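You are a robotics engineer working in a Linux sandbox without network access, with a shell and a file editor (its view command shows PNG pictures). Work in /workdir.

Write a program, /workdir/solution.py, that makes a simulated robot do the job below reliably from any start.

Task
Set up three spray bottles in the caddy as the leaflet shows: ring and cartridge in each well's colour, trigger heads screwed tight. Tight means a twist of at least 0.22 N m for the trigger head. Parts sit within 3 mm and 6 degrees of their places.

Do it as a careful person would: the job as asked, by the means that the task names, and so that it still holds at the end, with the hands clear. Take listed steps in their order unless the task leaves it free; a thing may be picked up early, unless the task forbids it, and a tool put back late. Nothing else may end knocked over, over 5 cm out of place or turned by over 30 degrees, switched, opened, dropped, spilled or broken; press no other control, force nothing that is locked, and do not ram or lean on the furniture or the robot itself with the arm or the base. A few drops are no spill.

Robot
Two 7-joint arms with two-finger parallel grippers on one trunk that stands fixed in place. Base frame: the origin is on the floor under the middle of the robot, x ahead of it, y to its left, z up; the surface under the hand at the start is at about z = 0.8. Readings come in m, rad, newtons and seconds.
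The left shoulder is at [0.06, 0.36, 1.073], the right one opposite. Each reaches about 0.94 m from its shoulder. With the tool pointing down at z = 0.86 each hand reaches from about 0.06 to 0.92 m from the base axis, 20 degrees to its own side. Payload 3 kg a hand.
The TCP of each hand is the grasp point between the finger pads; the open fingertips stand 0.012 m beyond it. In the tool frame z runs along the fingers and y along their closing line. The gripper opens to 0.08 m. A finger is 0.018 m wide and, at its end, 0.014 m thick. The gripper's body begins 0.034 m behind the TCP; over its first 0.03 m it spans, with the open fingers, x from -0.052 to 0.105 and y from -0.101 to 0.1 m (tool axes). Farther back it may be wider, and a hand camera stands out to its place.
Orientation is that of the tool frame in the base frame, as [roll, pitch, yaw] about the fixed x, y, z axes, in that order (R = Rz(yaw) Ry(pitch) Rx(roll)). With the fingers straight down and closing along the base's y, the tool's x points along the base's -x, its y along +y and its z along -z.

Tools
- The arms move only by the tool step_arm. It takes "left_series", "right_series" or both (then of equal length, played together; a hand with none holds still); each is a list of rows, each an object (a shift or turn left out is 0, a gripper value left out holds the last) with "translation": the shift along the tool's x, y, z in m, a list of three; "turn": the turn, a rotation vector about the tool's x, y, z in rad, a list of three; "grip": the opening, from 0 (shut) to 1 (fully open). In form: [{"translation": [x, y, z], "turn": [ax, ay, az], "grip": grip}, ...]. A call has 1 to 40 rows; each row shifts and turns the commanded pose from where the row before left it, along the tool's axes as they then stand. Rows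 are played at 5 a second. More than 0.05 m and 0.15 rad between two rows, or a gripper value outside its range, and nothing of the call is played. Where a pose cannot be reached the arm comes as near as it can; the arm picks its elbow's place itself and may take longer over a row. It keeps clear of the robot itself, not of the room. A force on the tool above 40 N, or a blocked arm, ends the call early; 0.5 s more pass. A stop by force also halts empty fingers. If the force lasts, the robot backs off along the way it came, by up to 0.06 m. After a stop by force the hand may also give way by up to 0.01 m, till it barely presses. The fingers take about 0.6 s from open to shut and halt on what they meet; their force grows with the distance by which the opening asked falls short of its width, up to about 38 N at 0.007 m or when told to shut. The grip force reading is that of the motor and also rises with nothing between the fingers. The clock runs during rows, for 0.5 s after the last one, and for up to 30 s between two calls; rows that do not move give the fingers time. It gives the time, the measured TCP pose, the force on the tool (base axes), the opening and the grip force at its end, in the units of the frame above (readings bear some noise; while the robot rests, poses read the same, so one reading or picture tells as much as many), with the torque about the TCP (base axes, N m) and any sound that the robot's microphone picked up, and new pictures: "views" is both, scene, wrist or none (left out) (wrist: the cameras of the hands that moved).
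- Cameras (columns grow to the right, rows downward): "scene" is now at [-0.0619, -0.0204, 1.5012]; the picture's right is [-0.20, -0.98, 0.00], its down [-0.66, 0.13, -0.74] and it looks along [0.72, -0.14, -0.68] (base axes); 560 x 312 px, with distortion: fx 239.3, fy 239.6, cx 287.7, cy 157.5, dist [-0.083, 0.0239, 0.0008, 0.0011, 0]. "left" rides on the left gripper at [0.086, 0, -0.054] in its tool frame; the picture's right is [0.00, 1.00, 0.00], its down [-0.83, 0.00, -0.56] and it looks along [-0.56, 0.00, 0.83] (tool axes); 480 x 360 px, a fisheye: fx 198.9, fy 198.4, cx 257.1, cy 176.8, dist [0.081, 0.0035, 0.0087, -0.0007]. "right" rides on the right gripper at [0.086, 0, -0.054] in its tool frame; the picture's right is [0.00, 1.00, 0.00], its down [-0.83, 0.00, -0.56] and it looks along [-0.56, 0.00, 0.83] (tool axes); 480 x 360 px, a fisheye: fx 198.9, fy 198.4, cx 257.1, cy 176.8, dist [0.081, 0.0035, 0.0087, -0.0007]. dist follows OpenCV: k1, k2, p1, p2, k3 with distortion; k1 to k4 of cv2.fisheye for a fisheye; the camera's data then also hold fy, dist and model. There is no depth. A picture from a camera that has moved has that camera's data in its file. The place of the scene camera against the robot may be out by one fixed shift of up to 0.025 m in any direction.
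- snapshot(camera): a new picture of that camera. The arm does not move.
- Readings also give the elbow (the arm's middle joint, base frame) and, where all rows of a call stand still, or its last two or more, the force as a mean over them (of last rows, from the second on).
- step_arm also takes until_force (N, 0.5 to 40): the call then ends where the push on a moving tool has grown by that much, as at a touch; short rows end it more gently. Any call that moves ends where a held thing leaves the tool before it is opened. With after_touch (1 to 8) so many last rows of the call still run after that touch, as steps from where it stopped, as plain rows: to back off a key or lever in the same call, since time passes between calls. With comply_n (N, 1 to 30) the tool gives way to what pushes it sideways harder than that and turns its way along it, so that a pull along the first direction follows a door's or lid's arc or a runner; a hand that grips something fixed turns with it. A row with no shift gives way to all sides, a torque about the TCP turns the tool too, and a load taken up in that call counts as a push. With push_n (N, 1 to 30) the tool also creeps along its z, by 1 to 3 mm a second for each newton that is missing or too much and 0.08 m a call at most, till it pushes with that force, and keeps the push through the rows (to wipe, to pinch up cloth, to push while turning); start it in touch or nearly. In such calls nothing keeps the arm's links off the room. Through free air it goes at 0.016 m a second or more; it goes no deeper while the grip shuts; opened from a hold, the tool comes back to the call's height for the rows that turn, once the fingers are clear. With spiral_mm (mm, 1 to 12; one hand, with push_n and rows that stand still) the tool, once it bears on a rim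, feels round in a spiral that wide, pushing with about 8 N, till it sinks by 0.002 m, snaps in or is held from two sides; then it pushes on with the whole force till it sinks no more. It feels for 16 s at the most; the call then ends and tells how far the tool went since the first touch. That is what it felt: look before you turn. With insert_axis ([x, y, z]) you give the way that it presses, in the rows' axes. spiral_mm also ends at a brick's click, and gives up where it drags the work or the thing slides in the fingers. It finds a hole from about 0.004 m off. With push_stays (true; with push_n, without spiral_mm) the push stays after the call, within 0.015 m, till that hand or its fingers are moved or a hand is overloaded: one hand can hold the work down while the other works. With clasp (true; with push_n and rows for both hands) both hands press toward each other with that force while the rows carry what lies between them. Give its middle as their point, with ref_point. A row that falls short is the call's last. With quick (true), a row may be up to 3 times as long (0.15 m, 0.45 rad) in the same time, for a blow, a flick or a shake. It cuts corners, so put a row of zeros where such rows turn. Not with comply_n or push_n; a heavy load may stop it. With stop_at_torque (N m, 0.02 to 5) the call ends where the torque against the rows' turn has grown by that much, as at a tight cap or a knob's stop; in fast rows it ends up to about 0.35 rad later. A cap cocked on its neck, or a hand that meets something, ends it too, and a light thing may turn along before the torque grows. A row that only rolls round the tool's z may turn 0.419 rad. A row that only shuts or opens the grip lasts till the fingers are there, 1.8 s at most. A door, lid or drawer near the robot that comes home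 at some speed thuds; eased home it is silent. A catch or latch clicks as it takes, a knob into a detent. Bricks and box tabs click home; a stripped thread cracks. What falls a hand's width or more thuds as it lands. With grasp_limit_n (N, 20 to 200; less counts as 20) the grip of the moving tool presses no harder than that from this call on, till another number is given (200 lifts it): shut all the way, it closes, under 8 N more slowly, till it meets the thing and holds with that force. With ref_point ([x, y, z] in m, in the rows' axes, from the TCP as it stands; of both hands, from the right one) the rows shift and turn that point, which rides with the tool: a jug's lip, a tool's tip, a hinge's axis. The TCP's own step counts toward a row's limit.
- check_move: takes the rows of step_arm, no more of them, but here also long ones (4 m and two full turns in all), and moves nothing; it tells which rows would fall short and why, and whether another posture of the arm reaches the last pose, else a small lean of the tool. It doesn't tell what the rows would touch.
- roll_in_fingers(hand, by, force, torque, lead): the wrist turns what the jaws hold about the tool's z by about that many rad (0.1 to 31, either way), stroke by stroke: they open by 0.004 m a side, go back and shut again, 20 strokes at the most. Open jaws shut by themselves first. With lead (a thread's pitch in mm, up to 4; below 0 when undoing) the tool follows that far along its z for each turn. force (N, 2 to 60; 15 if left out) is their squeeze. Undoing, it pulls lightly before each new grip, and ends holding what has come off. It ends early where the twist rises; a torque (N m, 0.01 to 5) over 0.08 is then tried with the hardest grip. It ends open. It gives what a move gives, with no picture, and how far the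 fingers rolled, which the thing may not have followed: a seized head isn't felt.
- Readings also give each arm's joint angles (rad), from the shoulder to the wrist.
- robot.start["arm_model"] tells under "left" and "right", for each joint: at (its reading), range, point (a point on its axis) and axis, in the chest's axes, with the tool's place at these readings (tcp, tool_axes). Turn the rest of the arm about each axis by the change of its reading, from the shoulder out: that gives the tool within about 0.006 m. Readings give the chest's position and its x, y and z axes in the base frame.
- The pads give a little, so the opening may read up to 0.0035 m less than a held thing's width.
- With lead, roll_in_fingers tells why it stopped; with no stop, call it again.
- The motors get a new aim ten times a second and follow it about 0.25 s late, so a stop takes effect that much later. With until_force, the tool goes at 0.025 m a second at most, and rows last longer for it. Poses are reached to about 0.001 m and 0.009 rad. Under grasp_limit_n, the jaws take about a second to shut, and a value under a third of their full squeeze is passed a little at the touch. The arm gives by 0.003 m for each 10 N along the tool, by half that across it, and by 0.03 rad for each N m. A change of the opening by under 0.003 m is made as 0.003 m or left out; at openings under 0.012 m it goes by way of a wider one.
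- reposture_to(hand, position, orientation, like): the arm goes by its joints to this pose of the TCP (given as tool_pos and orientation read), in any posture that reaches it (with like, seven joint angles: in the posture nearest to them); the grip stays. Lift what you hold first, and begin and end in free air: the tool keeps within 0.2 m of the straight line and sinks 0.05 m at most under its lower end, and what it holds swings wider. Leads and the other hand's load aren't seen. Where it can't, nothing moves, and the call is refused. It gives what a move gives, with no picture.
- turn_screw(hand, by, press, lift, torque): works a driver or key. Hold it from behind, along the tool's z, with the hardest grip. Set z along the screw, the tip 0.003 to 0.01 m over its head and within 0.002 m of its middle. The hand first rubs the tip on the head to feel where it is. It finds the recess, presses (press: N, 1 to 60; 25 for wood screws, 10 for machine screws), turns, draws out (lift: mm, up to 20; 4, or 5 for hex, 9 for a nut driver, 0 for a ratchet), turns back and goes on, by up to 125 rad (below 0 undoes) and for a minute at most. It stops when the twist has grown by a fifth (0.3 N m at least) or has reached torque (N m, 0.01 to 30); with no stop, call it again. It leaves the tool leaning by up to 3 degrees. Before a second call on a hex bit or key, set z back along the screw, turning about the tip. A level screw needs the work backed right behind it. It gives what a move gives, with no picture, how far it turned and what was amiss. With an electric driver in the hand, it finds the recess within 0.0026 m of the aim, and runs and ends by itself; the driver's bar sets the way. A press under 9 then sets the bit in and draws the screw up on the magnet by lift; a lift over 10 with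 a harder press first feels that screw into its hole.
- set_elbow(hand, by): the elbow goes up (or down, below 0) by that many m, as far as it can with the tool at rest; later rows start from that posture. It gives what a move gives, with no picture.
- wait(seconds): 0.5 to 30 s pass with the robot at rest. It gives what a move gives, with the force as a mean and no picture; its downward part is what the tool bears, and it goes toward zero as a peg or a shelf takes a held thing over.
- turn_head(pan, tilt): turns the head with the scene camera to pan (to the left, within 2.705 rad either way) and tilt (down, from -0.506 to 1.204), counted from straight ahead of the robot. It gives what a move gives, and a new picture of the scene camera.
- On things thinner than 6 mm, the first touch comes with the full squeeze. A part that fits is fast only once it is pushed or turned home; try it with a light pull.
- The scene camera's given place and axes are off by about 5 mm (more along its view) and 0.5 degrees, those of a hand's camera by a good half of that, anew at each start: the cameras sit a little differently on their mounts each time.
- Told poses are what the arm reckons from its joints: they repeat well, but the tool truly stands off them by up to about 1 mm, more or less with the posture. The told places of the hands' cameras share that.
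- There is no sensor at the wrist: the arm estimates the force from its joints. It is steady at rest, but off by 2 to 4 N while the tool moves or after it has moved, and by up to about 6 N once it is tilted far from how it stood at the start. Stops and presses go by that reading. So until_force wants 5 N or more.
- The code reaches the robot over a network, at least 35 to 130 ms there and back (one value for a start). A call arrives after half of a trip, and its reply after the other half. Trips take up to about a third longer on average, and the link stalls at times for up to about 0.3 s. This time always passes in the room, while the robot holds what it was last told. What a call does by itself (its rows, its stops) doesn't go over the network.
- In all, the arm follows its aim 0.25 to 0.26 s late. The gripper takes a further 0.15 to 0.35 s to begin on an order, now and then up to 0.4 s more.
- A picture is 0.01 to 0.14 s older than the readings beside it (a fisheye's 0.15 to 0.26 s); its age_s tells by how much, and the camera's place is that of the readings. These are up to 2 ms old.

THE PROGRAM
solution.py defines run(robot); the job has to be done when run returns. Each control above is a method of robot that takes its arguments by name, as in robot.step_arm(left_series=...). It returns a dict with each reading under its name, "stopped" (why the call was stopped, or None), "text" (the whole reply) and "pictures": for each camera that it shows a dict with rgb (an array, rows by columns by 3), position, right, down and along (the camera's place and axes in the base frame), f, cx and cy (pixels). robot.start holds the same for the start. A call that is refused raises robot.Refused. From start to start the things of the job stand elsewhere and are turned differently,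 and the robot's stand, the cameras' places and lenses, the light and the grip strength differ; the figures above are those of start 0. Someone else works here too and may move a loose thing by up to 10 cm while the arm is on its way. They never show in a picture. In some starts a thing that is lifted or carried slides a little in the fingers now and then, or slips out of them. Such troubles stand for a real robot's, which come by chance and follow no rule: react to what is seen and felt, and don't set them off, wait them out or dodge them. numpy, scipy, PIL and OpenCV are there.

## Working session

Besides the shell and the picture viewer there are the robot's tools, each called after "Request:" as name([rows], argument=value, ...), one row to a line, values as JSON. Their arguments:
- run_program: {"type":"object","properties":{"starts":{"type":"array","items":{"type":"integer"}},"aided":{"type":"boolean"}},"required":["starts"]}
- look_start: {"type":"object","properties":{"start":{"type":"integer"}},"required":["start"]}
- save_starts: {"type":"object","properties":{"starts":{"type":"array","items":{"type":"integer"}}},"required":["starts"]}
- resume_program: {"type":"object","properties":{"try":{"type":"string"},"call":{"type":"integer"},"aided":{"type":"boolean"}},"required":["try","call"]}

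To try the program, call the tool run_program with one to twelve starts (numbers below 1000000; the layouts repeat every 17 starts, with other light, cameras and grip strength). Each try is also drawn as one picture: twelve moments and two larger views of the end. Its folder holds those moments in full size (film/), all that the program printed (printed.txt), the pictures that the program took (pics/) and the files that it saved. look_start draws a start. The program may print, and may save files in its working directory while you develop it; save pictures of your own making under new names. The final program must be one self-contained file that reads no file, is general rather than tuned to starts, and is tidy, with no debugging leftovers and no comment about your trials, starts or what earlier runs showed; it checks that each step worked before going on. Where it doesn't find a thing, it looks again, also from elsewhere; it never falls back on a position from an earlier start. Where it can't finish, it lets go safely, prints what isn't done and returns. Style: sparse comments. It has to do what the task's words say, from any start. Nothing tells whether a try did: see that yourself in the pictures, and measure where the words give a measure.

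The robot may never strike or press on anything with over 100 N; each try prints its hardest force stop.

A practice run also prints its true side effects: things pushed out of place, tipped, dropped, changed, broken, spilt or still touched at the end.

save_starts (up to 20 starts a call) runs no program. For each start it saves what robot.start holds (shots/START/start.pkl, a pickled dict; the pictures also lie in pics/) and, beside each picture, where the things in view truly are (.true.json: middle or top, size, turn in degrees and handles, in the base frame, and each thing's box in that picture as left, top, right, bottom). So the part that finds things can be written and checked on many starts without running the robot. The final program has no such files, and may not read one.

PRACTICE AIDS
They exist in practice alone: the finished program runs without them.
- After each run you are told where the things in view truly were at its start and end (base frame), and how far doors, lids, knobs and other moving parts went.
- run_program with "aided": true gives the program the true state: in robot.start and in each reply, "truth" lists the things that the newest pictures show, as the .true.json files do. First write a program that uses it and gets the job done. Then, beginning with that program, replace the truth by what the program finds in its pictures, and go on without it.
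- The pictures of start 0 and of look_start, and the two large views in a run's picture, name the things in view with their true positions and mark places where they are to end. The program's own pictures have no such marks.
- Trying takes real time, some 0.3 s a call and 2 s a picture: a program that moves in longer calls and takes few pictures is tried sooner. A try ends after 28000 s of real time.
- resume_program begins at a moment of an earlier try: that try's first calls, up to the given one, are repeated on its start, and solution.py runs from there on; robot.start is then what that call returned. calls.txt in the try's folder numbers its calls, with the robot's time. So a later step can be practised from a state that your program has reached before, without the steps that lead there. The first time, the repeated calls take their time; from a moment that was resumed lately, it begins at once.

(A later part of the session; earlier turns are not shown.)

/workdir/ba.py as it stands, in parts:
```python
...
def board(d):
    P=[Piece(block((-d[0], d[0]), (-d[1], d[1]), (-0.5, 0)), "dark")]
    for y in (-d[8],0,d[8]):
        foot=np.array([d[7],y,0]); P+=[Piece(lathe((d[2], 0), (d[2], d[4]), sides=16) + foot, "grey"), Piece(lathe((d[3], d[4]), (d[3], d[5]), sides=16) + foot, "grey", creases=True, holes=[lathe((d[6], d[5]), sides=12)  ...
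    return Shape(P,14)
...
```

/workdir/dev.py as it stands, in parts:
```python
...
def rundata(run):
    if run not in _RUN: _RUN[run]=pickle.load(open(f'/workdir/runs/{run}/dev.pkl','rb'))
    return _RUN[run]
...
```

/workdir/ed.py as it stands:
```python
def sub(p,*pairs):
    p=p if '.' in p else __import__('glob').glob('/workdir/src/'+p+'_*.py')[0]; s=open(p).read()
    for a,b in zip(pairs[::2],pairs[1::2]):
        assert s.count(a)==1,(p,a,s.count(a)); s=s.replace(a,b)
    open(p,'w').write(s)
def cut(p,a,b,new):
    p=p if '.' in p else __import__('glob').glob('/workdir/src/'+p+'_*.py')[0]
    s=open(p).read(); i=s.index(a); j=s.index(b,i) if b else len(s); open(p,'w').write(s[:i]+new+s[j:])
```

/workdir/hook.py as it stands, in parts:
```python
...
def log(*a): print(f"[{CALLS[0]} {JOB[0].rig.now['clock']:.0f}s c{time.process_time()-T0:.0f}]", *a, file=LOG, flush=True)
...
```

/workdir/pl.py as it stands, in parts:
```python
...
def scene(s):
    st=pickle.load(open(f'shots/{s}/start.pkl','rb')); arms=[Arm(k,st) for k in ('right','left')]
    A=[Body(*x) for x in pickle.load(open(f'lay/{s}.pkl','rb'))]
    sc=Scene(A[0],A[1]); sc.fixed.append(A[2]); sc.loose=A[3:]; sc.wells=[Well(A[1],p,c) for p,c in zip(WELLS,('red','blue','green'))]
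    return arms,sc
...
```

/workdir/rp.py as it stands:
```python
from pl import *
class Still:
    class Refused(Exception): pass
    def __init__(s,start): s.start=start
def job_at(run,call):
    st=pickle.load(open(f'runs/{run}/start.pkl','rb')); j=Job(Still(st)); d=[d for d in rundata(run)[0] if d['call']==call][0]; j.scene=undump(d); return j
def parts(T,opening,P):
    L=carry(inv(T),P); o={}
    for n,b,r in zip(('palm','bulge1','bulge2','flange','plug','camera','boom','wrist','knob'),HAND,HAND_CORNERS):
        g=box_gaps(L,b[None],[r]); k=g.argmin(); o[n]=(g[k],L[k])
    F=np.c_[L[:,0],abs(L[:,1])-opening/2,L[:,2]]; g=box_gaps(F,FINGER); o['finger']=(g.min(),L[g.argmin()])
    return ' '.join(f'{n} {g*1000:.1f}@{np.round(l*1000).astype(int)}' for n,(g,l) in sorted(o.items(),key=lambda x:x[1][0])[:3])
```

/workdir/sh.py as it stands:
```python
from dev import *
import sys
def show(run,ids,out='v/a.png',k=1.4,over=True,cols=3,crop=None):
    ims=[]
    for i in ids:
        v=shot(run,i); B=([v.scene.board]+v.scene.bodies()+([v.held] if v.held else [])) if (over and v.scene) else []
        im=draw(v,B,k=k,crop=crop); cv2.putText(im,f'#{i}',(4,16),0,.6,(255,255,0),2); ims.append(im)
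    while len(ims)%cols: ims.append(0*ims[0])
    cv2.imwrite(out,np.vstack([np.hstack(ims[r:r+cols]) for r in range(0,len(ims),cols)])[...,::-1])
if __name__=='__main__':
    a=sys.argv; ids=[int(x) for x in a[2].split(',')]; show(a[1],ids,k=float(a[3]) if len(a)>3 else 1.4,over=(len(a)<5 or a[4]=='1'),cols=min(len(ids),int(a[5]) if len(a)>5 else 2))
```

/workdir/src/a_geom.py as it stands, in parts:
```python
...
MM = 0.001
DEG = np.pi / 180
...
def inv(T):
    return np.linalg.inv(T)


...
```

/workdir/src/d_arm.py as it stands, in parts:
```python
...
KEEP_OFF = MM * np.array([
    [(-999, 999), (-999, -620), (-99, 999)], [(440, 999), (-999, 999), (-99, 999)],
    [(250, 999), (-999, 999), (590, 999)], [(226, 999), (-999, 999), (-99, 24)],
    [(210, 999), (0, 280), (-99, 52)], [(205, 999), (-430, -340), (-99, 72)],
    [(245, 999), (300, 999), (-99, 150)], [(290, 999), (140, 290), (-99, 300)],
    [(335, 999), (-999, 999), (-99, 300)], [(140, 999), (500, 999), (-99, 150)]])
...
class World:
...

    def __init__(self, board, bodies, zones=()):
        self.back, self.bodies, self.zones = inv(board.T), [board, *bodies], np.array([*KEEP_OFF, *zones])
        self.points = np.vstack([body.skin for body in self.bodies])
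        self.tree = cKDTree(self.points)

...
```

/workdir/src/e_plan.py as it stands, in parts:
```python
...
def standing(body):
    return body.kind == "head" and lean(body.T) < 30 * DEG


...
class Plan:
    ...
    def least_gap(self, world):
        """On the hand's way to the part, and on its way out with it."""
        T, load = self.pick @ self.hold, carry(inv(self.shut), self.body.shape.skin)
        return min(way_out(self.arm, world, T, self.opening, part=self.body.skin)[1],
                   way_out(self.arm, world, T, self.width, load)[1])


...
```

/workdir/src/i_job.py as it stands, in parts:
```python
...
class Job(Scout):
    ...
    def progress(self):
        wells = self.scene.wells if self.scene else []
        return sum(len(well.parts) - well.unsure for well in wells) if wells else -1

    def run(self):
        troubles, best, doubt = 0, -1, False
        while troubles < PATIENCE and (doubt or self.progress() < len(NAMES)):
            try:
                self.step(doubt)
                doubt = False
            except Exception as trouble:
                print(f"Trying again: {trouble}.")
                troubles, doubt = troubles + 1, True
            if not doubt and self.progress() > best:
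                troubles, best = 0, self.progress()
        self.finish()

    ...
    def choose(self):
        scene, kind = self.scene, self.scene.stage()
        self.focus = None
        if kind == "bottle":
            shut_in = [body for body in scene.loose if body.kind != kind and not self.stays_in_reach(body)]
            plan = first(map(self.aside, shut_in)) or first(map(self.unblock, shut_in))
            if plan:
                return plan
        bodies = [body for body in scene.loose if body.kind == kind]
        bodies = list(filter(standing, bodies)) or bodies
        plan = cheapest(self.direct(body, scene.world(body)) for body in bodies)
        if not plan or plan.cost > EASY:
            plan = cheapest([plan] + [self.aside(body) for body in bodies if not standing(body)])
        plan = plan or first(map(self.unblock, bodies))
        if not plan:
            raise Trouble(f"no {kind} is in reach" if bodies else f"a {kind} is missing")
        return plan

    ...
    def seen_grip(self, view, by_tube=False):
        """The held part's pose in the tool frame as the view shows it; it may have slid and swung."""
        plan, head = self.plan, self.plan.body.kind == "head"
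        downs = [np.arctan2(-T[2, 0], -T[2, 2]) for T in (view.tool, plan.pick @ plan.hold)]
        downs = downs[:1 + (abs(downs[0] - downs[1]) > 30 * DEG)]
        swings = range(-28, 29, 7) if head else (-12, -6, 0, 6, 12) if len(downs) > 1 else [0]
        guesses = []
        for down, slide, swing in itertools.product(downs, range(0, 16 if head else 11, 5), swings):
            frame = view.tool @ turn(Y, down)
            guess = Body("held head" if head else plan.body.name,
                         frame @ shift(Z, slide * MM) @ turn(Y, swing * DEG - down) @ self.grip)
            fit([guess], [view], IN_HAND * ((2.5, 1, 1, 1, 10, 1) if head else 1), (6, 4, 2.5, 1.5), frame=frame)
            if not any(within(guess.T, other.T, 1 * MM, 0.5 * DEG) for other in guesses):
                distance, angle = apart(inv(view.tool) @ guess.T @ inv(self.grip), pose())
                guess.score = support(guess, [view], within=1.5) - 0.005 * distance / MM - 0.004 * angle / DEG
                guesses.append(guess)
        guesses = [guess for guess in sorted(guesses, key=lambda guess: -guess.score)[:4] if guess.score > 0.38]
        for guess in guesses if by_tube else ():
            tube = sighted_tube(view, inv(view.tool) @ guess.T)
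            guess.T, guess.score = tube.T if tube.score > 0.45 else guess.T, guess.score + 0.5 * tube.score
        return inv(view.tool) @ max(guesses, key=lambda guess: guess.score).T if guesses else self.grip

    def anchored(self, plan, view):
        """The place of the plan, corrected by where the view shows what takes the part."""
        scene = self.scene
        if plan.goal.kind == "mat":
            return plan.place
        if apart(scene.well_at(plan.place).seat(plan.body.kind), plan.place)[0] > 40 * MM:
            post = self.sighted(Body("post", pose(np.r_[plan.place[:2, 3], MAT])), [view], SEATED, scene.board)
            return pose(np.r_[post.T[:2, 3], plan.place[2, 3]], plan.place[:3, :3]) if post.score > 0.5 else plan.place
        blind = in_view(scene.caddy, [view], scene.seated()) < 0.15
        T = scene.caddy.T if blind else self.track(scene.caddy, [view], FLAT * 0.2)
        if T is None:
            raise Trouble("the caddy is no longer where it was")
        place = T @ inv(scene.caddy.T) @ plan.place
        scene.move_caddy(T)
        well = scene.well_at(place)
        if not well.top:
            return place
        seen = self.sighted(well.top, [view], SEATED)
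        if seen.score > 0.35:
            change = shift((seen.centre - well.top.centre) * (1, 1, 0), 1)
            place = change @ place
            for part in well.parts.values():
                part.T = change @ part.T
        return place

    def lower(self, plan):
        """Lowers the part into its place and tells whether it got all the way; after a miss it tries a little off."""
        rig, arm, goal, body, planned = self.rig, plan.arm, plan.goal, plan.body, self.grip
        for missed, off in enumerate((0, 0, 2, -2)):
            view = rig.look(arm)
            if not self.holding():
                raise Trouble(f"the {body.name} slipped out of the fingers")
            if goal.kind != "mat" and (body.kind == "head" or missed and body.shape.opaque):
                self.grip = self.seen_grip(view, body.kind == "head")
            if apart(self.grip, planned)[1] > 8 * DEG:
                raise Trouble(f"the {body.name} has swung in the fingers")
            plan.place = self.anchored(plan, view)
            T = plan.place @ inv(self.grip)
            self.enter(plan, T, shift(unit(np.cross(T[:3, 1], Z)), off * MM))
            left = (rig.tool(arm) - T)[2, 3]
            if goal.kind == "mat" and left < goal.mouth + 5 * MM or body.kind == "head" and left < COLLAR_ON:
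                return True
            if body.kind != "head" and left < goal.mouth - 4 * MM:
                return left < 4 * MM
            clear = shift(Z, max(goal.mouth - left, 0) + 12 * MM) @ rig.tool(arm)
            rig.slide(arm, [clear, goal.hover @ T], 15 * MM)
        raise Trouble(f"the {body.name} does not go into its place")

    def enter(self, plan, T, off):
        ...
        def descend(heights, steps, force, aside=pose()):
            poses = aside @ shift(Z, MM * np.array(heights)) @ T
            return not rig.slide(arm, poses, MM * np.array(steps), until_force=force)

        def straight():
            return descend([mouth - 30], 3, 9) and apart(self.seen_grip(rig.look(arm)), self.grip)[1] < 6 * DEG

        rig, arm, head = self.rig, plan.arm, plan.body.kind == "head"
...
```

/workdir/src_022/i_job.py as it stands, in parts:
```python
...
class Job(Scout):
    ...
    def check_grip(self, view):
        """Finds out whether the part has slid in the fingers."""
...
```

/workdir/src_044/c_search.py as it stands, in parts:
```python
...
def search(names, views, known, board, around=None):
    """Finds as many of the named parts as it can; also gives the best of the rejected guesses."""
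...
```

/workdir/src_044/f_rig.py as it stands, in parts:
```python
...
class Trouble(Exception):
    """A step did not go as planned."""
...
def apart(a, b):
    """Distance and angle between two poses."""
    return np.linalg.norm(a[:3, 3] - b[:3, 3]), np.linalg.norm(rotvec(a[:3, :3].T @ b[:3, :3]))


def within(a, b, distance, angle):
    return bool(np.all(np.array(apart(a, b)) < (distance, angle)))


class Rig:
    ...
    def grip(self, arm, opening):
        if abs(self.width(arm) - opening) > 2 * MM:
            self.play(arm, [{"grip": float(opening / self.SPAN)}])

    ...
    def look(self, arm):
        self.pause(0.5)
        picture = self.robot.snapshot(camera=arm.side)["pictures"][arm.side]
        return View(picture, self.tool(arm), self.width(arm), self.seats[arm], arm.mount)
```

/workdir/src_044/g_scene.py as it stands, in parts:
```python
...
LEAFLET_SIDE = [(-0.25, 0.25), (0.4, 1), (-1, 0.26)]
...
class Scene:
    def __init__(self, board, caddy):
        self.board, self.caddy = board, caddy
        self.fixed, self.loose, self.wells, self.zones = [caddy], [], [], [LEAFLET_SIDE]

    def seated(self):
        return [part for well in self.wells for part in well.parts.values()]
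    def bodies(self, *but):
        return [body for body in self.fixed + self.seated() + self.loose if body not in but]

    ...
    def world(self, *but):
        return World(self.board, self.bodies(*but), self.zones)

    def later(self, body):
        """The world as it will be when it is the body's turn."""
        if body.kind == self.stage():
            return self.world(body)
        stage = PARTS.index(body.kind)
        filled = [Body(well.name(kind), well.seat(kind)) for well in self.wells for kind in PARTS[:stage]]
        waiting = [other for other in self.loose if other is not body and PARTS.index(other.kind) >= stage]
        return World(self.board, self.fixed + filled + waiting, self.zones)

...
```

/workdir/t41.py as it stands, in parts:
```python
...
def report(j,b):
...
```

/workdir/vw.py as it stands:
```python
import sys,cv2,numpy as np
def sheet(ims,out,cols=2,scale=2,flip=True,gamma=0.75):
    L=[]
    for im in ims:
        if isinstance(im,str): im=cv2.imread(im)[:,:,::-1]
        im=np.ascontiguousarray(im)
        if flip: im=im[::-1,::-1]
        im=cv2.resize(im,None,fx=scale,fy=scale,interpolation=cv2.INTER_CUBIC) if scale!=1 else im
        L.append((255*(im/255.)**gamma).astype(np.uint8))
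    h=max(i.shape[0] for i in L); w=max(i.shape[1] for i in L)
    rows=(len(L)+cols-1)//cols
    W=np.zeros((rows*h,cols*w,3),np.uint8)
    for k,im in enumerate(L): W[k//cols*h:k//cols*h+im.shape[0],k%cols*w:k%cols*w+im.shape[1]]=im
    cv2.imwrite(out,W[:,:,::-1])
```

View /workdir/v/a.png

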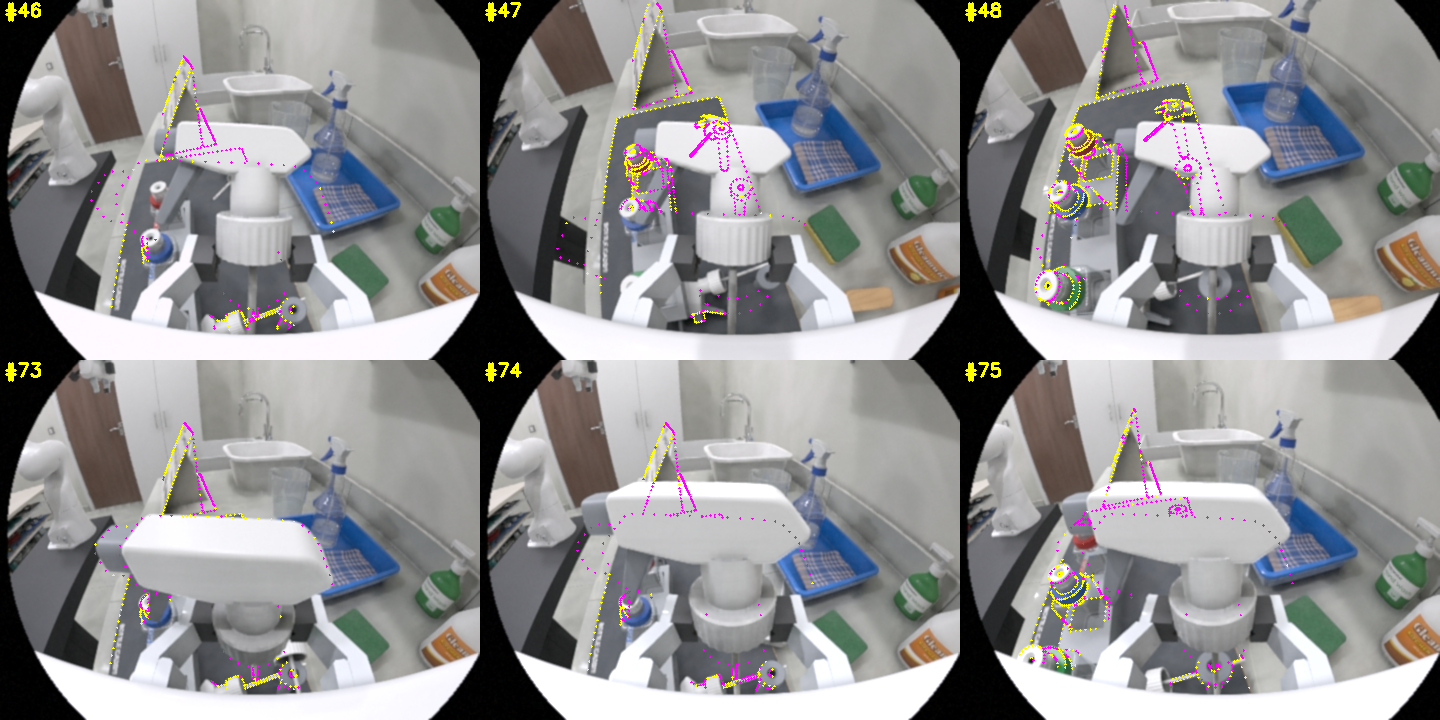

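```bash
cd /workdir; cat t41.py; cat dev.py | head -40; python - <<'E'
import glob,re
for f in sorted(glob.glob('runs/04[24]_*/log.txt')+glob.glob('runs/037_*/log.txt')):
    for l in open(f):
        m=re.search(r'grip #(\d+) w([\d.]+) s([\d.]+)',l)
        if m and float(m[3])<0.5: print(f[5:17],l.strip()[:150])
E
```

```text
from rp import *
np.set_printoptions(precision=2)
def report(j,b):
    arms,sc=j.arms,j.scene; W=sc.world(b); t=time.time(); H=rough_holds(arms,W,b); print('search %.0f'%(time.time()-t))
    T=b.T@H.T; c=np.array([reach(a,W,b.T[None],H,H.cost)[0][0] for a in arms]).min(0)
    f,z=W.room_gaps(T,H.opening); g=hand_gaps(W.points,T,H.opening); sp=np.max([a.spare_reach(T) for a in arms],0)
    seen=set()
    for i in np.argsort(np.where(np.isfinite(c),c,999-np.minimum(g,z)*1000)):
        key=(H.width[i],H.T[i,0,3]>0 and H.width[i]>.05,round(T[i,0,0]),round(T[i,1,0]))
        if key in seen: continue
        seen.add(key); load=carry(inv(H.shut[i]),b.shape.skin); t=time.time()
        if not np.isfinite(c[i]) and H.width[i]!=0.012: continue
        wi=way_out(arms[0],W,T[i],H.opening[i],part=b.skin); wo=way_out(arms[0],W,T[i],H.width[i],load)
        print(f'w{H.width[i]*1000:.0f} o{H.opening[i]*1000:.0f} h{(H.T[i,:3,3]*1000).round()} c{c[i]:.0f}/{H.cost[i]:.1f} floor{f[i]*1000:.1f} zone{z[i]*1000:.0f} gap{g[i]*1000:.1f} spare{sp[i]*1000:.0f} z{T[i,:3,2]} in{wi[1]*1000:.1f} out{wo[1]*1000:.1f}',[((p-T[i])[:3,3]*1000).round().astype(int).tolist() for p in wo[0]],parts(T[i],H.opening[i],W.points)[:24])
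if __name__=='__main__':
  for call in map(int,sys.argv[2:]):
    j=job_at(sys.argv[1],call); b=min((b for b in j.scene.loose if b.kind=='head'),key=lambda b:np.linalg.norm(b.centre-(0.875,-0.17,0.83)))
    print('posts in head frame',(carry(inv(b.T)@j.scene.board.T,(POSTS[1]+[0,0,15])*MM)*1000).round()); report(j,b)
import pickle,glob,os,time,sys
import numpy as np, cv2
np.set_printoptions(suppress=True,linewidth=200,precision=4)
for f in sorted(glob.glob('/workdir/src/*.py')): exec(compile(open(f).read(),f,'exec'))
from vw import sheet
SEAT0=pose((.0862,0,-.0542),Rotation.from_matrix(np.c_[[0,1,0],[-.829,0,-.559],[-.559,0,.829]]).as_matrix())@turn(X,-.2*DEG)
def load(run,widths=None,mounts=None):
    if isinstance(run,int): run=os.path.basename((glob.glob(f'/workdir/runs/018_start{run}')+glob.glob(f'/workdir/runs/019_start{run}'))[0])
    S=pickle.load(open(f'/workdir/runs/{run}/shots.pkl','rb'))
    M=mounts or {'left':np.zeros(6),'right':np.zeros(6)}
    V=[]
    for i,s in enumerate(S):
        v=View(s,pose(*s['tool']),0.08 if widths is None else widths[i],SEAT0,M[s['hand']]); v.raw=s['rgb']; v.tag=s['tag']; v.truth=s['truth']; v.hand=s['hand']; V.append(v)
    th={(t['name'],tuple(t['centre'])):t for s in S for t in (s['truth'] or [])}
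    return V,M,list(th.values())
def draw(v,bodies,k=3,crop=None,others=(),found=False,gamma=0.75):
    im=cv2.resize((255*np.clip(v.rgb/1.3,0,1)**gamma).astype(np.uint8),None,fx=k,fy=k,interpolation=cv2.INTER_CUBIC)
    for b in bodies:
        e=Edges(b,v,2,[o for o in list(bodies)+list(others) if o is not b])
        if not e.count: continue
        for p,n,m,t in zip(e.uv,e.normal,e.miss,e.trust):
            cv2.circle(im,tuple(np.round(((p+.5)*k-.5)*4).astype(int)),3,(255,255,0) if t*np.exp(-(m/.9)**2)>.4 else (255,0,255),-1,shift=2)
    if crop is not None:
        c,r=crop; c=v.project(np.array(c)); im=cv2.getRectSubPix(im,(int(2*r*k),int(2*r*k)),tuple(map(float,c*k)))
    return im
def undump(d):
    def B(x):
        b = Body(x[0], x[1]); b.moves = x[2]; return b
    fixed = [B(x) for x in d["fixed"]]; sc = Scene(B(d["board"]), fixed[0]); sc.fixed, sc.zones = fixed, d["zones"]
    sc.loose = [B(x) for x in d["loose"]]
    for place, colour, parts in d["wells"]:
        w = Well(sc.caddy, place, colour); w.parts = {b.kind: b for b in map(B, parts)}; sc.wells.append(w)
    return sc
_RUN={}
def rundata(run):
    if run not in _RUN: _RUN[run]=pickle.load(open(f'/workdir/runs/{run}/dev.pkl','rb'))
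    return _RUN[run]
def shot(run,i):
    s=rundata(run)[1][i]; p=dict(s['picture']); p['rgb']=cv2.imdecode(p['rgb'],1)
    m=np.zeros(6) if not s['scene'] else s['scene']['mounts'][s['hand']=='left'].copy()
037_start103 [427 941s c192]   grip #70 w35.0 s0.48 tube 0.86 [ 0.1 -1.1 -2.4] [ 0.  -1.2  0.6] err[ 0.  -1.3  0.9] tilt 1/0 yaw -104.0
037_start116 [395 839s c231]   grip #65 w34.8 s0.49 tube 0.89 [-0.3  0.9 -2.3] [-0.  -1.5 -0.5] err[ 0.3 -0.5  0.7] tilt 2/1 yaw 89.0
042_start141 [432 889s c88]   grip #72 w34.8 s0.43 tube 0.91 [-0.8 -1.6 -9.2] [ 0.  -5.1  0.9] err[ 0.4 -1.7  1.1] tilt 5/3 yaw -106.0
044_start166 [259 483s c49]   grip #46 w34.4 s0.40 tube 0.65 [ 2.  -0.7 26.9] [ 0.1 16.6  0.4] err[  3.1   8.  -16.5] tilt 17/43 yaw -108.0
044_start166 [262 488s c52]   grip #47 w34.4 s0.24 tube 0.35 [0. 0. 0.] [0. 0. 0.] err[  1.3   3.2 -18. ] tilt 0/60 yaw -110.0
044_start166 [267 498s c53]   grip #48 w34.4 s0.26  [0. 0. 0.] [0. 0. 0.] err[  1.9   3.2 -18.2] tilt 0/60 yaw -109.0
044_start166 [375 720s c89]   grip #74 w34.4 s0.22 tube 0.27 [0. 0. 0.] [0. 0. 0.] err[  0.9   2.9 -10.1] tilt 0/11 yaw -105.0
044_start166 [380 730s c90]   grip #75 w34.4 s0.27  [0. 0. 0.] [0. 0. 0.] err[  0.2   2.4 -10.5] tilt 1/12 yaw -105.0
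044_start167 [243 457s c53]   grip #42 w34.6 s0.46 tube 0.83 [-0.9 -0.5 -1.5] [-0.  -1.1  0.3] err[-0.  -0.1  1. ] tilt 1/0 yaw -106.0
044_start172 [344 680s c56]   grip #57 w34.7 s0.49 tube 0.94 [-0.7 -0.8 -4.9] [ 0.1 -2.3  0.5] err[0.3 0.8 1. ] tilt 2/2 yaw -103.0
```

```bash
cd /workdir; cat rp.py | head -30; export OMP_NUM_THREADS=1; cat > t42.py <<'E'
from t41 import *
j=job_at('044_start166',621); b=[b for b in j.scene.loose if b.kind=='head'][0]
print((inv(j.scene.board.T)@b.T).round(3)); report(j,b)
E
python t42.py; python - <<'E'
from dev import *
S=rundata('044_start166')[1]
print([(i,s['call']) for i,s in enumerate(S) if 583<s['call']<=625])
E
```

```text
from pl import *
class Still:
    class Refused(Exception): pass
    def __init__(s,start): s.start=start
def job_at(run,call):
    st=pickle.load(open(f'runs/{run}/start.pkl','rb')); j=Job(Still(st)); d=[d for d in rundata(run)[0] if d['call']==call][0]; j.scene=undump(d); return j
def parts(T,opening,P):
    L=carry(inv(T),P); o={}
    for n,b,r in zip(('palm','bulge1','bulge2','flange','plug','camera','boom','wrist','knob'),HAND,HAND_CORNERS):
        g=box_gaps(L,b[None],[r]); k=g.argmin(); o[n]=(g[k],L[k])
    F=np.c_[L[:,0],abs(L[:,1])-opening/2,L[:,2]]; g=box_gaps(F,FINGER); o['finger']=(g.min(),L[g.argmin()])
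    return ' '.join(f'{n} {g*1000:.1f}@{np.round(l*1000).astype(int)}' for n,(g,l) in sorted(o.items(),key=lambda x:x[1][0])[:3])
[[-0.87 -0.14 -0.47  0.23]
 [ 0.48  0.   -0.88  0.08]
 [ 0.12 -0.99  0.06 -0.  ]
 [ 0.    0.    0.    1.  ]]
search 10
w12 o31 h[ 60.  -4. 144.] cinf/2.2 floor4.3 zone61 gap-5.8 spare237 z[ 0.67 -0.37 -0.64] in-6.0 out-9.9 [[0, 0, 70], [0, 0, 134]] finger -5.8@[  3 -25 -22
w12 o36 h[ 53.  -8. 152.] cinf/3.1 floor10.2 zone21 gap-7.9 spare125 z[-0.18  0.08 -0.98] in-11.0 out-10.9 [[0, 0, 70], [0, 0, 134]] palm -7.9@[ 11  22 -50] 
[(108, 587), (109, 590), (110, 594), (111, 597), (112, 600), (113, 605), (114, 611), (115, 615), (116, 618), (117, 621), (118, 625)]
```

```bash
cd /workdir; python sh.py 044_start166 108,110,111,115 1.4 1 2
```

```text
(no output)
```

View /workdir/v/a.png

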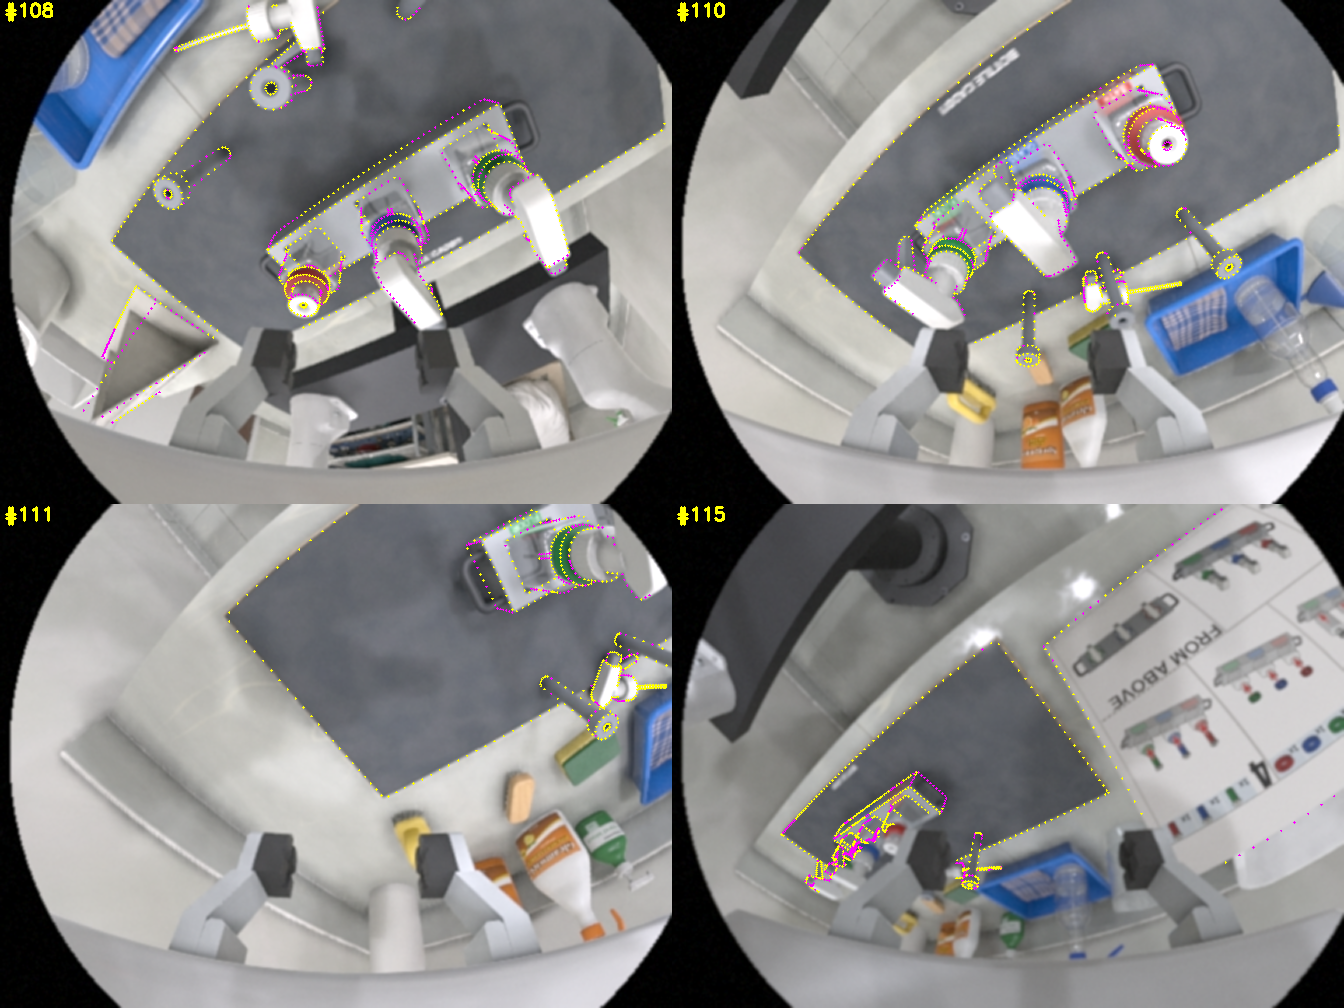

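```bash
cd /workdir; export OMP_NUM_THREADS=1; cat > t42.py <<'E'
from t41 import *
K0=KEEP_OFF.copy(); low=K0[:,2,1]<0.1
for give in (10,20,30):
    KEEP_OFF[low]=K0[low]+give*MM*np.array([[1,0],[1,-1],[0,-.5]])
    j=job_at('044_start166',621); b=[b for b in j.scene.loose if b.kind=='head'][0]
    print('give',give); report(j,b)
    try:
        p=j.choose(); print('plan',p.cost,p.width,p.least_gap(j.scene.world(b)))
    except Trouble as e: print(e)
E
python t42.py; sed -n '/^\[.*PLAN head/,$p' runs/044_start167/log.txt | grep -v "twist\|tighten\|SCREW\|track caddy\|track .* cartridge" | grep -B6 -A3 TROUBLE | cut -c1-200 | head -50
```

```text
give 10
search 5
w4 o19 h[-0. -5. 81.] c9/1.3 floor8.1 zone3 gap12.1 spare60 z[-0.06  0.02 -1.  ] in2.6 out1.2 [[0, 0, 70], [0, 0, 126]] knob 12.1@[  49   60 -10
w4 o21 h[-0. -5. 79.] c18/5.0 floor8.4 zone3 gap3.2 spare80 z[ 0.05 -0.02 -1.  ] in2.9 out0.7 [[0, 0, 70], [0, 0, 150]] knob 3.2@[  52   73 -109
w59 o68 h[-14.  -8. 125.] c23/2.3 floor1.8 zone1 gap2.3 spare48 z[-0.23  0.22 -0.95] in1.0 out1.0 [[0, -9, 5], [-2, -12, 7], [-6, -35, 20], [-6, -35, 124]] palm 2.3@[-21 100 -40] p
w36 o44 h[  1.  -6. 102.] c26/1.3 floor1.6 zone1 gap1.8 spare51 z[-0.14 -0.12 -0.98] in1.3 out1.1 [[0, 0, 70], [0, 0, 134]] palm 1.8@[ 20  66 -39] f
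w12 o31 h[ 60.  -4. 144.] cinf/2.2 floor4.3 zone72 gap-5.8 spare237 z[ 0.67 -0.37 -0.64] in-6.0 out-9.9 [[0, 0, 70], [0, 0, 134]] finger -5.8@[  3 -25 -22
w12 o36 h[ 53.  -8. 152.] cinf/3.1 floor10.2 zone31 gap-7.9 spare125 z[-0.18  0.08 -0.98] in-11.0 out-10.9 [[0, 0, 70], [0, 0, 134]] palm -7.9@[ 11  22 -50] 
plan 18.740998092633745 0.004 0.002032213844358921
give 20
search 2
w4 o13 h[-1. -5. 76.] c2/1.5 floor5.9 zone11 gap14.0 spare47 z[-0.13  0.11 -0.98] in6.3 out2.4 [[0, 0, 70], [0, 0, 190]] knob 16.4@[ 55  72 -96] 
w36 o42 h[ -0.  -7. 102.] c13/1.5 floor5.2 zone4 gap3.5 spare33 z[-0.22 -0.11 -0.97] in2.8 out2.4 [[0, 0, 70], [0, 0, 190]] palm 3.5@[ 20  71 -32] f
w59 o78 h[-14.  -9. 122.] c14/2.8 floor4.1 zone4 gap4.3 spare43 z[-0.25  0.18 -0.95] in3.9 out2.5 [[0, 0, 70], [0, 0, 134]] palm 4.3@[-20 105 -36] p
w59 o80 h[ 13. -11. 117.] c30/3.6 floor7.2 zone3 gap1.3 spare55 z[-0.26  0.1  -0.96] in1.3 out1.3 [[0, 0, 70], [0, 0, 134]] palm 1.3@[ -5 105 -36] p
w12 o31 h[ 60.  -4. 144.] cinf/2.2 floor4.3 zone82 gap-5.8 spare237 z[ 0.67 -0.37 -0.64] in-6.0 out-9.9 [[0, 0, 70], [0, 0, 134]] finger -5.8@[  3 -25 -22
w12 o29 h[ 53.  -7. 152.] cinf/2.7 floor8.4 zone42 gap-8.8 spare123 z[-0.19  0.07 -0.98] in-10.4 out-10.4 [[13, -5, 69], [13, -5, 125]] palm -8.8@[  9  22 -44] 
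plan 8.871895577611284 0.004 0.0024488785896314407
give 30
search 2
w4 o16 h[ 0. -2. 76.] c2/1.7 floor3.8 zone14 gap11.1 spare51 z[-0.1   0.05 -0.99] in6.8 out2.6 [[0, 0, 70], [0, 0, 174]] knob 11.1@[  53   63 -10
w59 o80 h[-14. -10. 122.] c9/2.9 floor6.2 zone8 gap5.5 spare44 z[-0.23  0.14 -0.96] in5.0 out2.8 [[0, 0, 70], [0, 0, 134]] palm 5.5@[-19 106 -32] p
w36 o43 h[ -1.  -3. 104.] c12/1.3 floor1.5 zone4 gap4.8 spare20 z[-0.27 -0.16 -0.95] in3.7 out3.7 [[0, 0, 70], [0, 0, 110]] palm 4.8@[ 23  71 -33] f
w59 o75 h[ 15.  -7. 123.] c12/2.5 floor2.2 zone4 gap5.0 spare23 z[-0.39 -0.06 -0.92] in4.3 out2.5 [[0, 0, 70], [0, 0, 134]] palm 5.0@[-10 109 -34] p
w59 o80 h[ 16.  -5. 117.] c17/3.8 floor1.9 zone6 gap2.7 spare73 z[-0.11 -0.21 -0.97] in2.7 out2.5 [[10, 10, 55], [10, 10, 127]] boom 2.7@[ 48 -17 -74] b
w12 o31 h[ 60.  -4. 144.] cinf/2.2 floor4.3 zone93 gap-5.8 spare237 z[ 0.67 -0.37 -0.64] in-6.0 out-9.9 [[0, 0, 70], [0, 0, 134]] finger -5.8@[  3 -25 -22
w12 o29 h[ 53.  -7. 152.] cinf/2.7 floor8.4 zone53 gap-8.8 spare123 z[-0.19  0.07 -0.98] in-10.4 out-10.4 [[13, -5, 69], [13, -5, 125]] palm -8.8@[  9  22 -44] 
plan 8.610108395432723 0.004 0.002580723995882602
[396 804s c75]   grip #64 w34.6 s0.59  [0.2 0.  2.6] [ 0.   1.5 -0. ] err[0.5 3.1 1.2] tilt 2/1 yaw -100.0
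[397 810s c75]   enter left -1.5 w34.6 err[0.4 2.2 1.2] tilt 2/2 yaw -100.0
[401 819s c76]   track head #65 s0.57 d[-0.4  1.1] 0.8 err[-0.1  2.8 -0.3] tilt 0/0 yaw -103.0
[401 819s c76] PLAN head [ 102 -115   82] -> well [-35 100  18] right cost 3 rough False w21 o44 z149 tilt 0/0
[409 830s c76]   track head #66 s0.75 d[-0.3 -2.4] 0.6 err[-0.4  0.4 -0.3] tilt 0/0 yaw -103.0
[414 843s c76]   stop: reposture_to stopped (right hand): the held thing left the tool; the commanded pose is now the measured heard: thud
[414 845s c76] TROUBLE the right arm did not get there (stopped (right hand): the held thing left the tool; the commanded pose is now the measured one)
[429 869s c84] FOUND missing ['head'] fixed 2
[466 928s c97] FOUND hH[-17 374]t82:0.62 missing [] fixed 2
[466 928s c100] PLAN head [-17 374  28] -> mat [-47 353  39] left cost 18 rough True w12 o23 z146 tilt 13/81
[470 949s c100]   track head #81 s0.60 d[ 0.1 -0.1] 0.1 err[-3.4 -1.7 -0.2] tilt 82/82 yaw -164.0
[473 955s c100] TROUBLE the fingers missed the head
[494 987s c102] FOUND hH[-11 372]t82:0.68 missing [] fixed 2
[494 987s c105] TROUBLE no head is in reach
[532 1051s c109] FOUND hH[-12 375]t81:0.81 missing [] fixed 2
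[532 1051s c112] PLAN head [-12 375  28] -> mat [-46 353  39] right cost 13 rough True w12 o23 z147 tilt 12/82
[538 1066s c112]   track head #96 s0.76 d[-0.9  0.8] 0.5 err[-0.5  0.6  0.4] tilt 81/82 yaw -164.0
--
[548 1091s c112]   slide off [-0.2 -0.4  2. ] [-0.1 -0.6  0. ] [ 0.5 -2.2 -0.3]
[548 1091s c112]   enter left -0.0 w12.5 err[ 0.3 -0.1  2.9] tilt 101/101 yaw 77.0
[552 1096s c113]   track head #98 s0.71 d[ 1.8 -0.1] -0.3 err[1.  0.5 0. ] tilt 101/101 yaw 64.0
[552 1096s c113] PLAN head [-94 294  24] -> post [ 115 -120    4] right cost 4 rough False w36 o45 z103 tilt 16/85
[553 1096s c113]   refused reposture_to it found no way there; nothing moved
[554 1103s c113]   slide off [  1.1   4.2 -43. ] [-0.  0. -0.] [ 1.4 -2.3 -1.3]
[554 1103s c113] TROUBLE the right arm did not get there (it falls short)
[555 1104s c113]   slide off [ 61.4 -31.9  -9.7] [ 0.1  0.  -0.1] [ 0.8 -1.9 -0.8]
[569 1124s c115] FOUND hH[-95 293]t102:0.80 missing [] fixed 2
[569 1124s c115] PLAN head [-95 293  26] -> post [ 115 -120    4] right cost 19 rough False w36 o45 z103 tilt 17/85
```

```bash
cd /workdir; grep -E "track caddy|TROUBLE|stop:|PLAN" runs/044_start171/log.txt | grep -v "torque grew" | awk '!/track caddy/ || ($0 !~ /d\[ ?-?0\.[0-9]? +-?0\.[0-9]? ?\]/)' | cut -c1-150 | tail -32; grep -B8 -A3 "not where it was put" runs/044_start173/log.txt | cut -c1-170
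```

```text
[43 66s c38] PLAN head [ 92 -33  25] -> mat [ -72 -170   39] right cost 20 rough True w4 o22 z8 tilt 14/26
[58 128s c40]   stop: step_arm stopped in row 24 (right hand): F; the
[62 141s c41] PLAN bottle [-135  119   58] -> well [ -35 -100    4] right cost 1 rough False w49 o66 z82 tilt 0/0
[74 161s c41]   track caddy #15 s0.83 d[2.5 2.3] 2.7 err[ 0.  -0.  -1.3] tilt 0/0 yaw -87.0
[81 176s c42] PLAN bottle [-108  364   58] -> well [-37 102   4] left cost 2 rough False w49 o66 z82 tilt 0/0
[99 210s c42] PLAN bottle [ -9 413  54] -> well [-33   2   4] left cost 13 rough False w49 o66 z77 tilt 41/60
[117 244s c44] PLAN green ring [  81 -207    6] -> well [-28 -98  91] right cost 3 rough False w44 o58 z14 tilt 0/0
[138 282s c45] PLAN red ring [ 108 -338    6] -> well [-38 102  91] right cost 3 rough False w44 o58 z14 tilt 0/0
[156 315s c45] PLAN blue ring [-165 -367    4] -> well [-33   2  91] right cost 5 rough False w44 o58 z16 tilt 17/15
[176 350s c47] PLAN green cartridge [-131 -210   24] -> well [-28 -98  88] right cost 1 rough False w28 o42 z48 tilt 0/0
[196 383s c48] PLAN blue cartridge [-105 -365   24] -> well [-33   2  88] right cost 2 rough False w28 o42 z48 tilt 0/0
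[213 415s c48] PLAN red cartridge [ 144 -154   24] -> well [-38 102  88] right cost 4 rough False w28 o42 z48 tilt 15/15
[232 450s c50] PLAN head [ -76 -247   24] -> post [ 115 -120    4] right cost 4 rough False w36 o45 z103 tilt 16/85
[256 501s c52] PLAN head [ 102 -115   81] -> well [-33   2  18] right cost 1 rough False w21 o44 z149 tilt 0/0
[293 593s c58] PLAN head [-152 -108   25] -> mat [ -65 -175   39] right cost 8 rough False w36 o45 z103 tilt 3/4
[310 631s c59] PLAN head [   1 -214   24] -> post [ 115 -120    4] right cost 4 rough False w36 o45 z103 tilt 16/85
[334 681s c62] PLAN head [ 103 -115   81] -> well [-28 -98  18] right cost 3 rough False w21 o44 z149 tilt 0/0
[375 783s c66] PLAN head [ 38 262  25] -> mat [ -65 -175   39] right cost 8 rough False w36 o45 z103 tilt 3/4
[391 819s c67] PLAN head [   1 -215   24] -> post [ 115 -120    4] right cost 4 rough False w36 o45 z103 tilt 16/85
[416 874s c70] PLAN head [ 103 -115   81] -> well [-37 102  18] right cost 3 rough False w21 o44 z149 tilt 0/0
[427 893s c70]   stop: step_arm stopped in row 1 (right hand): the held thing left the tool; the commanded pose is now the
[428 897s c70] TROUBLE the head slipped back into its stand
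[444 924s c75] PLAN head [ 102 -117   82] -> well [-37 101  18] right cost 3 rough False w21 o44 z149 tilt 0/0
[319 645s c64]   track head #51 s0.59 d[-0. -0.] -0.0 err[ 0.5 -0.8 -1.7] tilt 0/0 yaw -89.0
[319 645s c67] PLAN head [ 145 -192   25] -> mat [  65 -308   39] right cost 13 rough False w36 o45 z100 tilt 15/20
[323 653s c67]   track head #52 s0.71 d[ 2.7 -2.6] 2.6 err[ 0.5 -0.7  1.7] tilt 111/110 yaw 12.0
[324 657s c67]   slide off [-0.3  1.3 -0.7] [ 0.3 -0.   0. ] [ 0.4 -1.6  1.2]
[331 668s c67]   stop: step_arm stopped in row 24 (right hand): F; the
[331 674s c67]   slide off [-0.2 -0.9  3.5] [ 0.   0.  -0.1] [-0.6 -0.5  1. ]
[331 674s c67]   enter left 1.5 w34.6 err[ 0.6 -0.1  2.7] tilt 101/99 yaw 160.0
[335 680s c67]   track head #54 s0.36 d[-2.6 -3.4] 3.6 err[ 0.6  0.8 -0. ] tilt 101/101 yaw 157.0
[335 680s c67] TROUBLE the head is not where it was put
[351 706s c69] FOUND hH[103 237]t101:0.80 hH[ -13 -299]t101:0.83 missing [] fixed 2
[351 706s c70] PLAN head [ -13 -299   25] -> post [ 115 -120    4] right cost 4 rough False w36 o45 z103 tilt 16/85
[355 715s c70]   track head #59 s0.82 d[-0.  -0.2] -0.1 err[-0.2 -0.4  0.5] tilt 101/101 yaw 157.0
```

```bash
cd /workdir; python - <<'E'
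from ed import *
sub('i','''as the view shows it; it may have slid and swung."""''','''as the view shows it, or None; it may have slid and swung."""''',
'''itertools.product(downs, range(0, 16 if head else 11, 5), swings)''','''itertools.product(downs, range(-10, 16 if head else 11, 5), swings)''',
'''.T if guesses else self.grip
''','''.T if guesses else None
''',
'''            if goal.kind != "mat" and (body.kind == "head" or missed and body.shape.opaque):
                self.grip = self.seen_grip(view, body.kind == "head")
            if apart(self.grip, planned)[1] > 8 * DEG:
                raise Trouble(f"the {body.name} has swung in the fingers")
''','''            if goal.kind != "mat" and (body.kind == "head" or missed and body.shape.opaque):
                self.check_grip(view, planned)
''',
'''    def anchored(self, plan, view):''','''    def check_grip(self, view, planned):
        """Corrects the grip. A head that was taken lying is not fit to go on once it has swung."""
        body = self.plan.body
        seen, by_collar = self.seen_grip(view, body.kind == "head"), body.kind == "head" and not standing(body)
        self.grip = self.grip if seen is None else seen
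        if seen is None and by_collar or apart(self.grip, planned)[1] > 8 * DEG:
            self.plan.rough |= by_collar
            raise Trouble(f"the {body.name} has swung in the fingers")

    def anchored(self, plan, view):''',
'''            return descend([mouth - 30], 3, 9) and apart(self.seen_grip(rig.look(arm)), self.grip)[1] < 6 * DEG
''','''            if not descend([mouth - 30], 3, 9):
                return False
            seen = self.seen_grip(rig.look(arm))
            return standing(plan.body) if seen is None else within(seen, self.grip, np.inf, 6 * DEG)
''',
'''        if not plan:
            raise Trouble(f"no {kind} is in reach"''','''        if not plan:
            scene.give = min(scene.give + 10 * MM * bool(bodies), 30 * MM)
            raise Trouble(f"no {kind} is in reach"''')
sub('g','''[caddy], [], [], [LEAFLET_SIDE]
''','''[caddy], [], [], [LEAFLET_SIDE]
        self.give = 0.0  # of the margin round the low things behind the board, for a part that lies among them
''','''self.bodies(*but), self.zones)''','''self.bodies(*but), self.zones, self.give)''','''filled + waiting, self.zones)''','''filled + waiting, self.zones, self.give)''')
sub('d','''zones=()):
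        self.back, self.bodies, self.zones = inv(board.T), [board, *bodies], np.array([*KEEP_OFF, *zones])
''','''zones=(), give=0.0):
        self.back, self.bodies, self.zones = inv(board.T), [board, *bodies], np.array([*KEEP_OFF, *zones])
        self.zones[self.zones[:, 2, 1] < 0.1] += give * np.array([(1, 0), (1, -1), (0, -0.5)])
''')
sub('i','''                troubles, best = 0, self.progress()
''','''                troubles, best, self.scene.give = 0, self.progress(), 0.0
''')
E
sed -n '/^def shot/,$p' dev.py; grep -n "seen_grip" -A4 hook.py
```

```text
def shot(run,i):
    s=rundata(run)[1][i]; p=dict(s['picture']); p['rgb']=cv2.imdecode(p['rgb'],1)
    m=np.zeros(6) if not s['scene'] else s['scene']['mounts'][s['hand']=='left'].copy()
    v=View(p,s['tool'],s['width'],s.get('seat',SEAT0),m); v.raw=p['rgb']; v.truth=s['truth']; v.hand=s['hand']; v.call=s['call']
    v.scene=undump(s['scene']) if s['scene'] else None
    v.held=Body(s['held'][0],s['tool']@s['held'][1]) if s['held'] else None
    return v
_CAL={}
def recal(run):
    if run not in _CAL:
        M={'left':np.zeros(6),'right':np.zeros(6)}; sc=undump(rundata(run)[0][0]); V=[shot(run,i) for i in range(1,11)]
        for v in V: v.mount=M[v.hand]
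        pv=[pad_view([v for v in V if v.hand==h]) for h in M]
        for r in (COARSE,FINE): fit([sc.caddy,sc.board],V,FLAT,r,pad_views=pv)
        _CAL[run]=M
    return _CAL[run]
def cshot(run,i):
    v=shot(run,i); v.mount=recal(run)[v.hand]; return v
KEY={"caddy": "bottle caddy", "board": "bottle caddy board", "bottle": "square bottle", "head": "trigger head"}
def true_of(b,truth):
    key=KEY.get(b.name); L=[t for t in truth or [] if (t["name"] == key if key else t["name"].startswith(b.name.split()[0]) and t["name"].endswith(b.kind))]
    return min(L,key=lambda t:np.linalg.norm(b.centre-t['centre'])) if L else None
70:@hook(Job, "seen_grip")
71-def _(old, self, view, *a):
72-    g = old(self, view, *a); b = self.plan.body.at(view.tool @ g); head = b.kind == "head"
73-    log(f"  grip #{len(SHOTS)-1} w{self.rig.width(self.plan.arm)*1000:.1f} s{support(Body('held head', b.T) if head else b,[view],within=1.5):.2f}", f"tube {support(Body('tube', b.T),[view]):.2f}" * (head and a == (True,)), diff(g, self.grip), truth_err(b))
74-    return g
```

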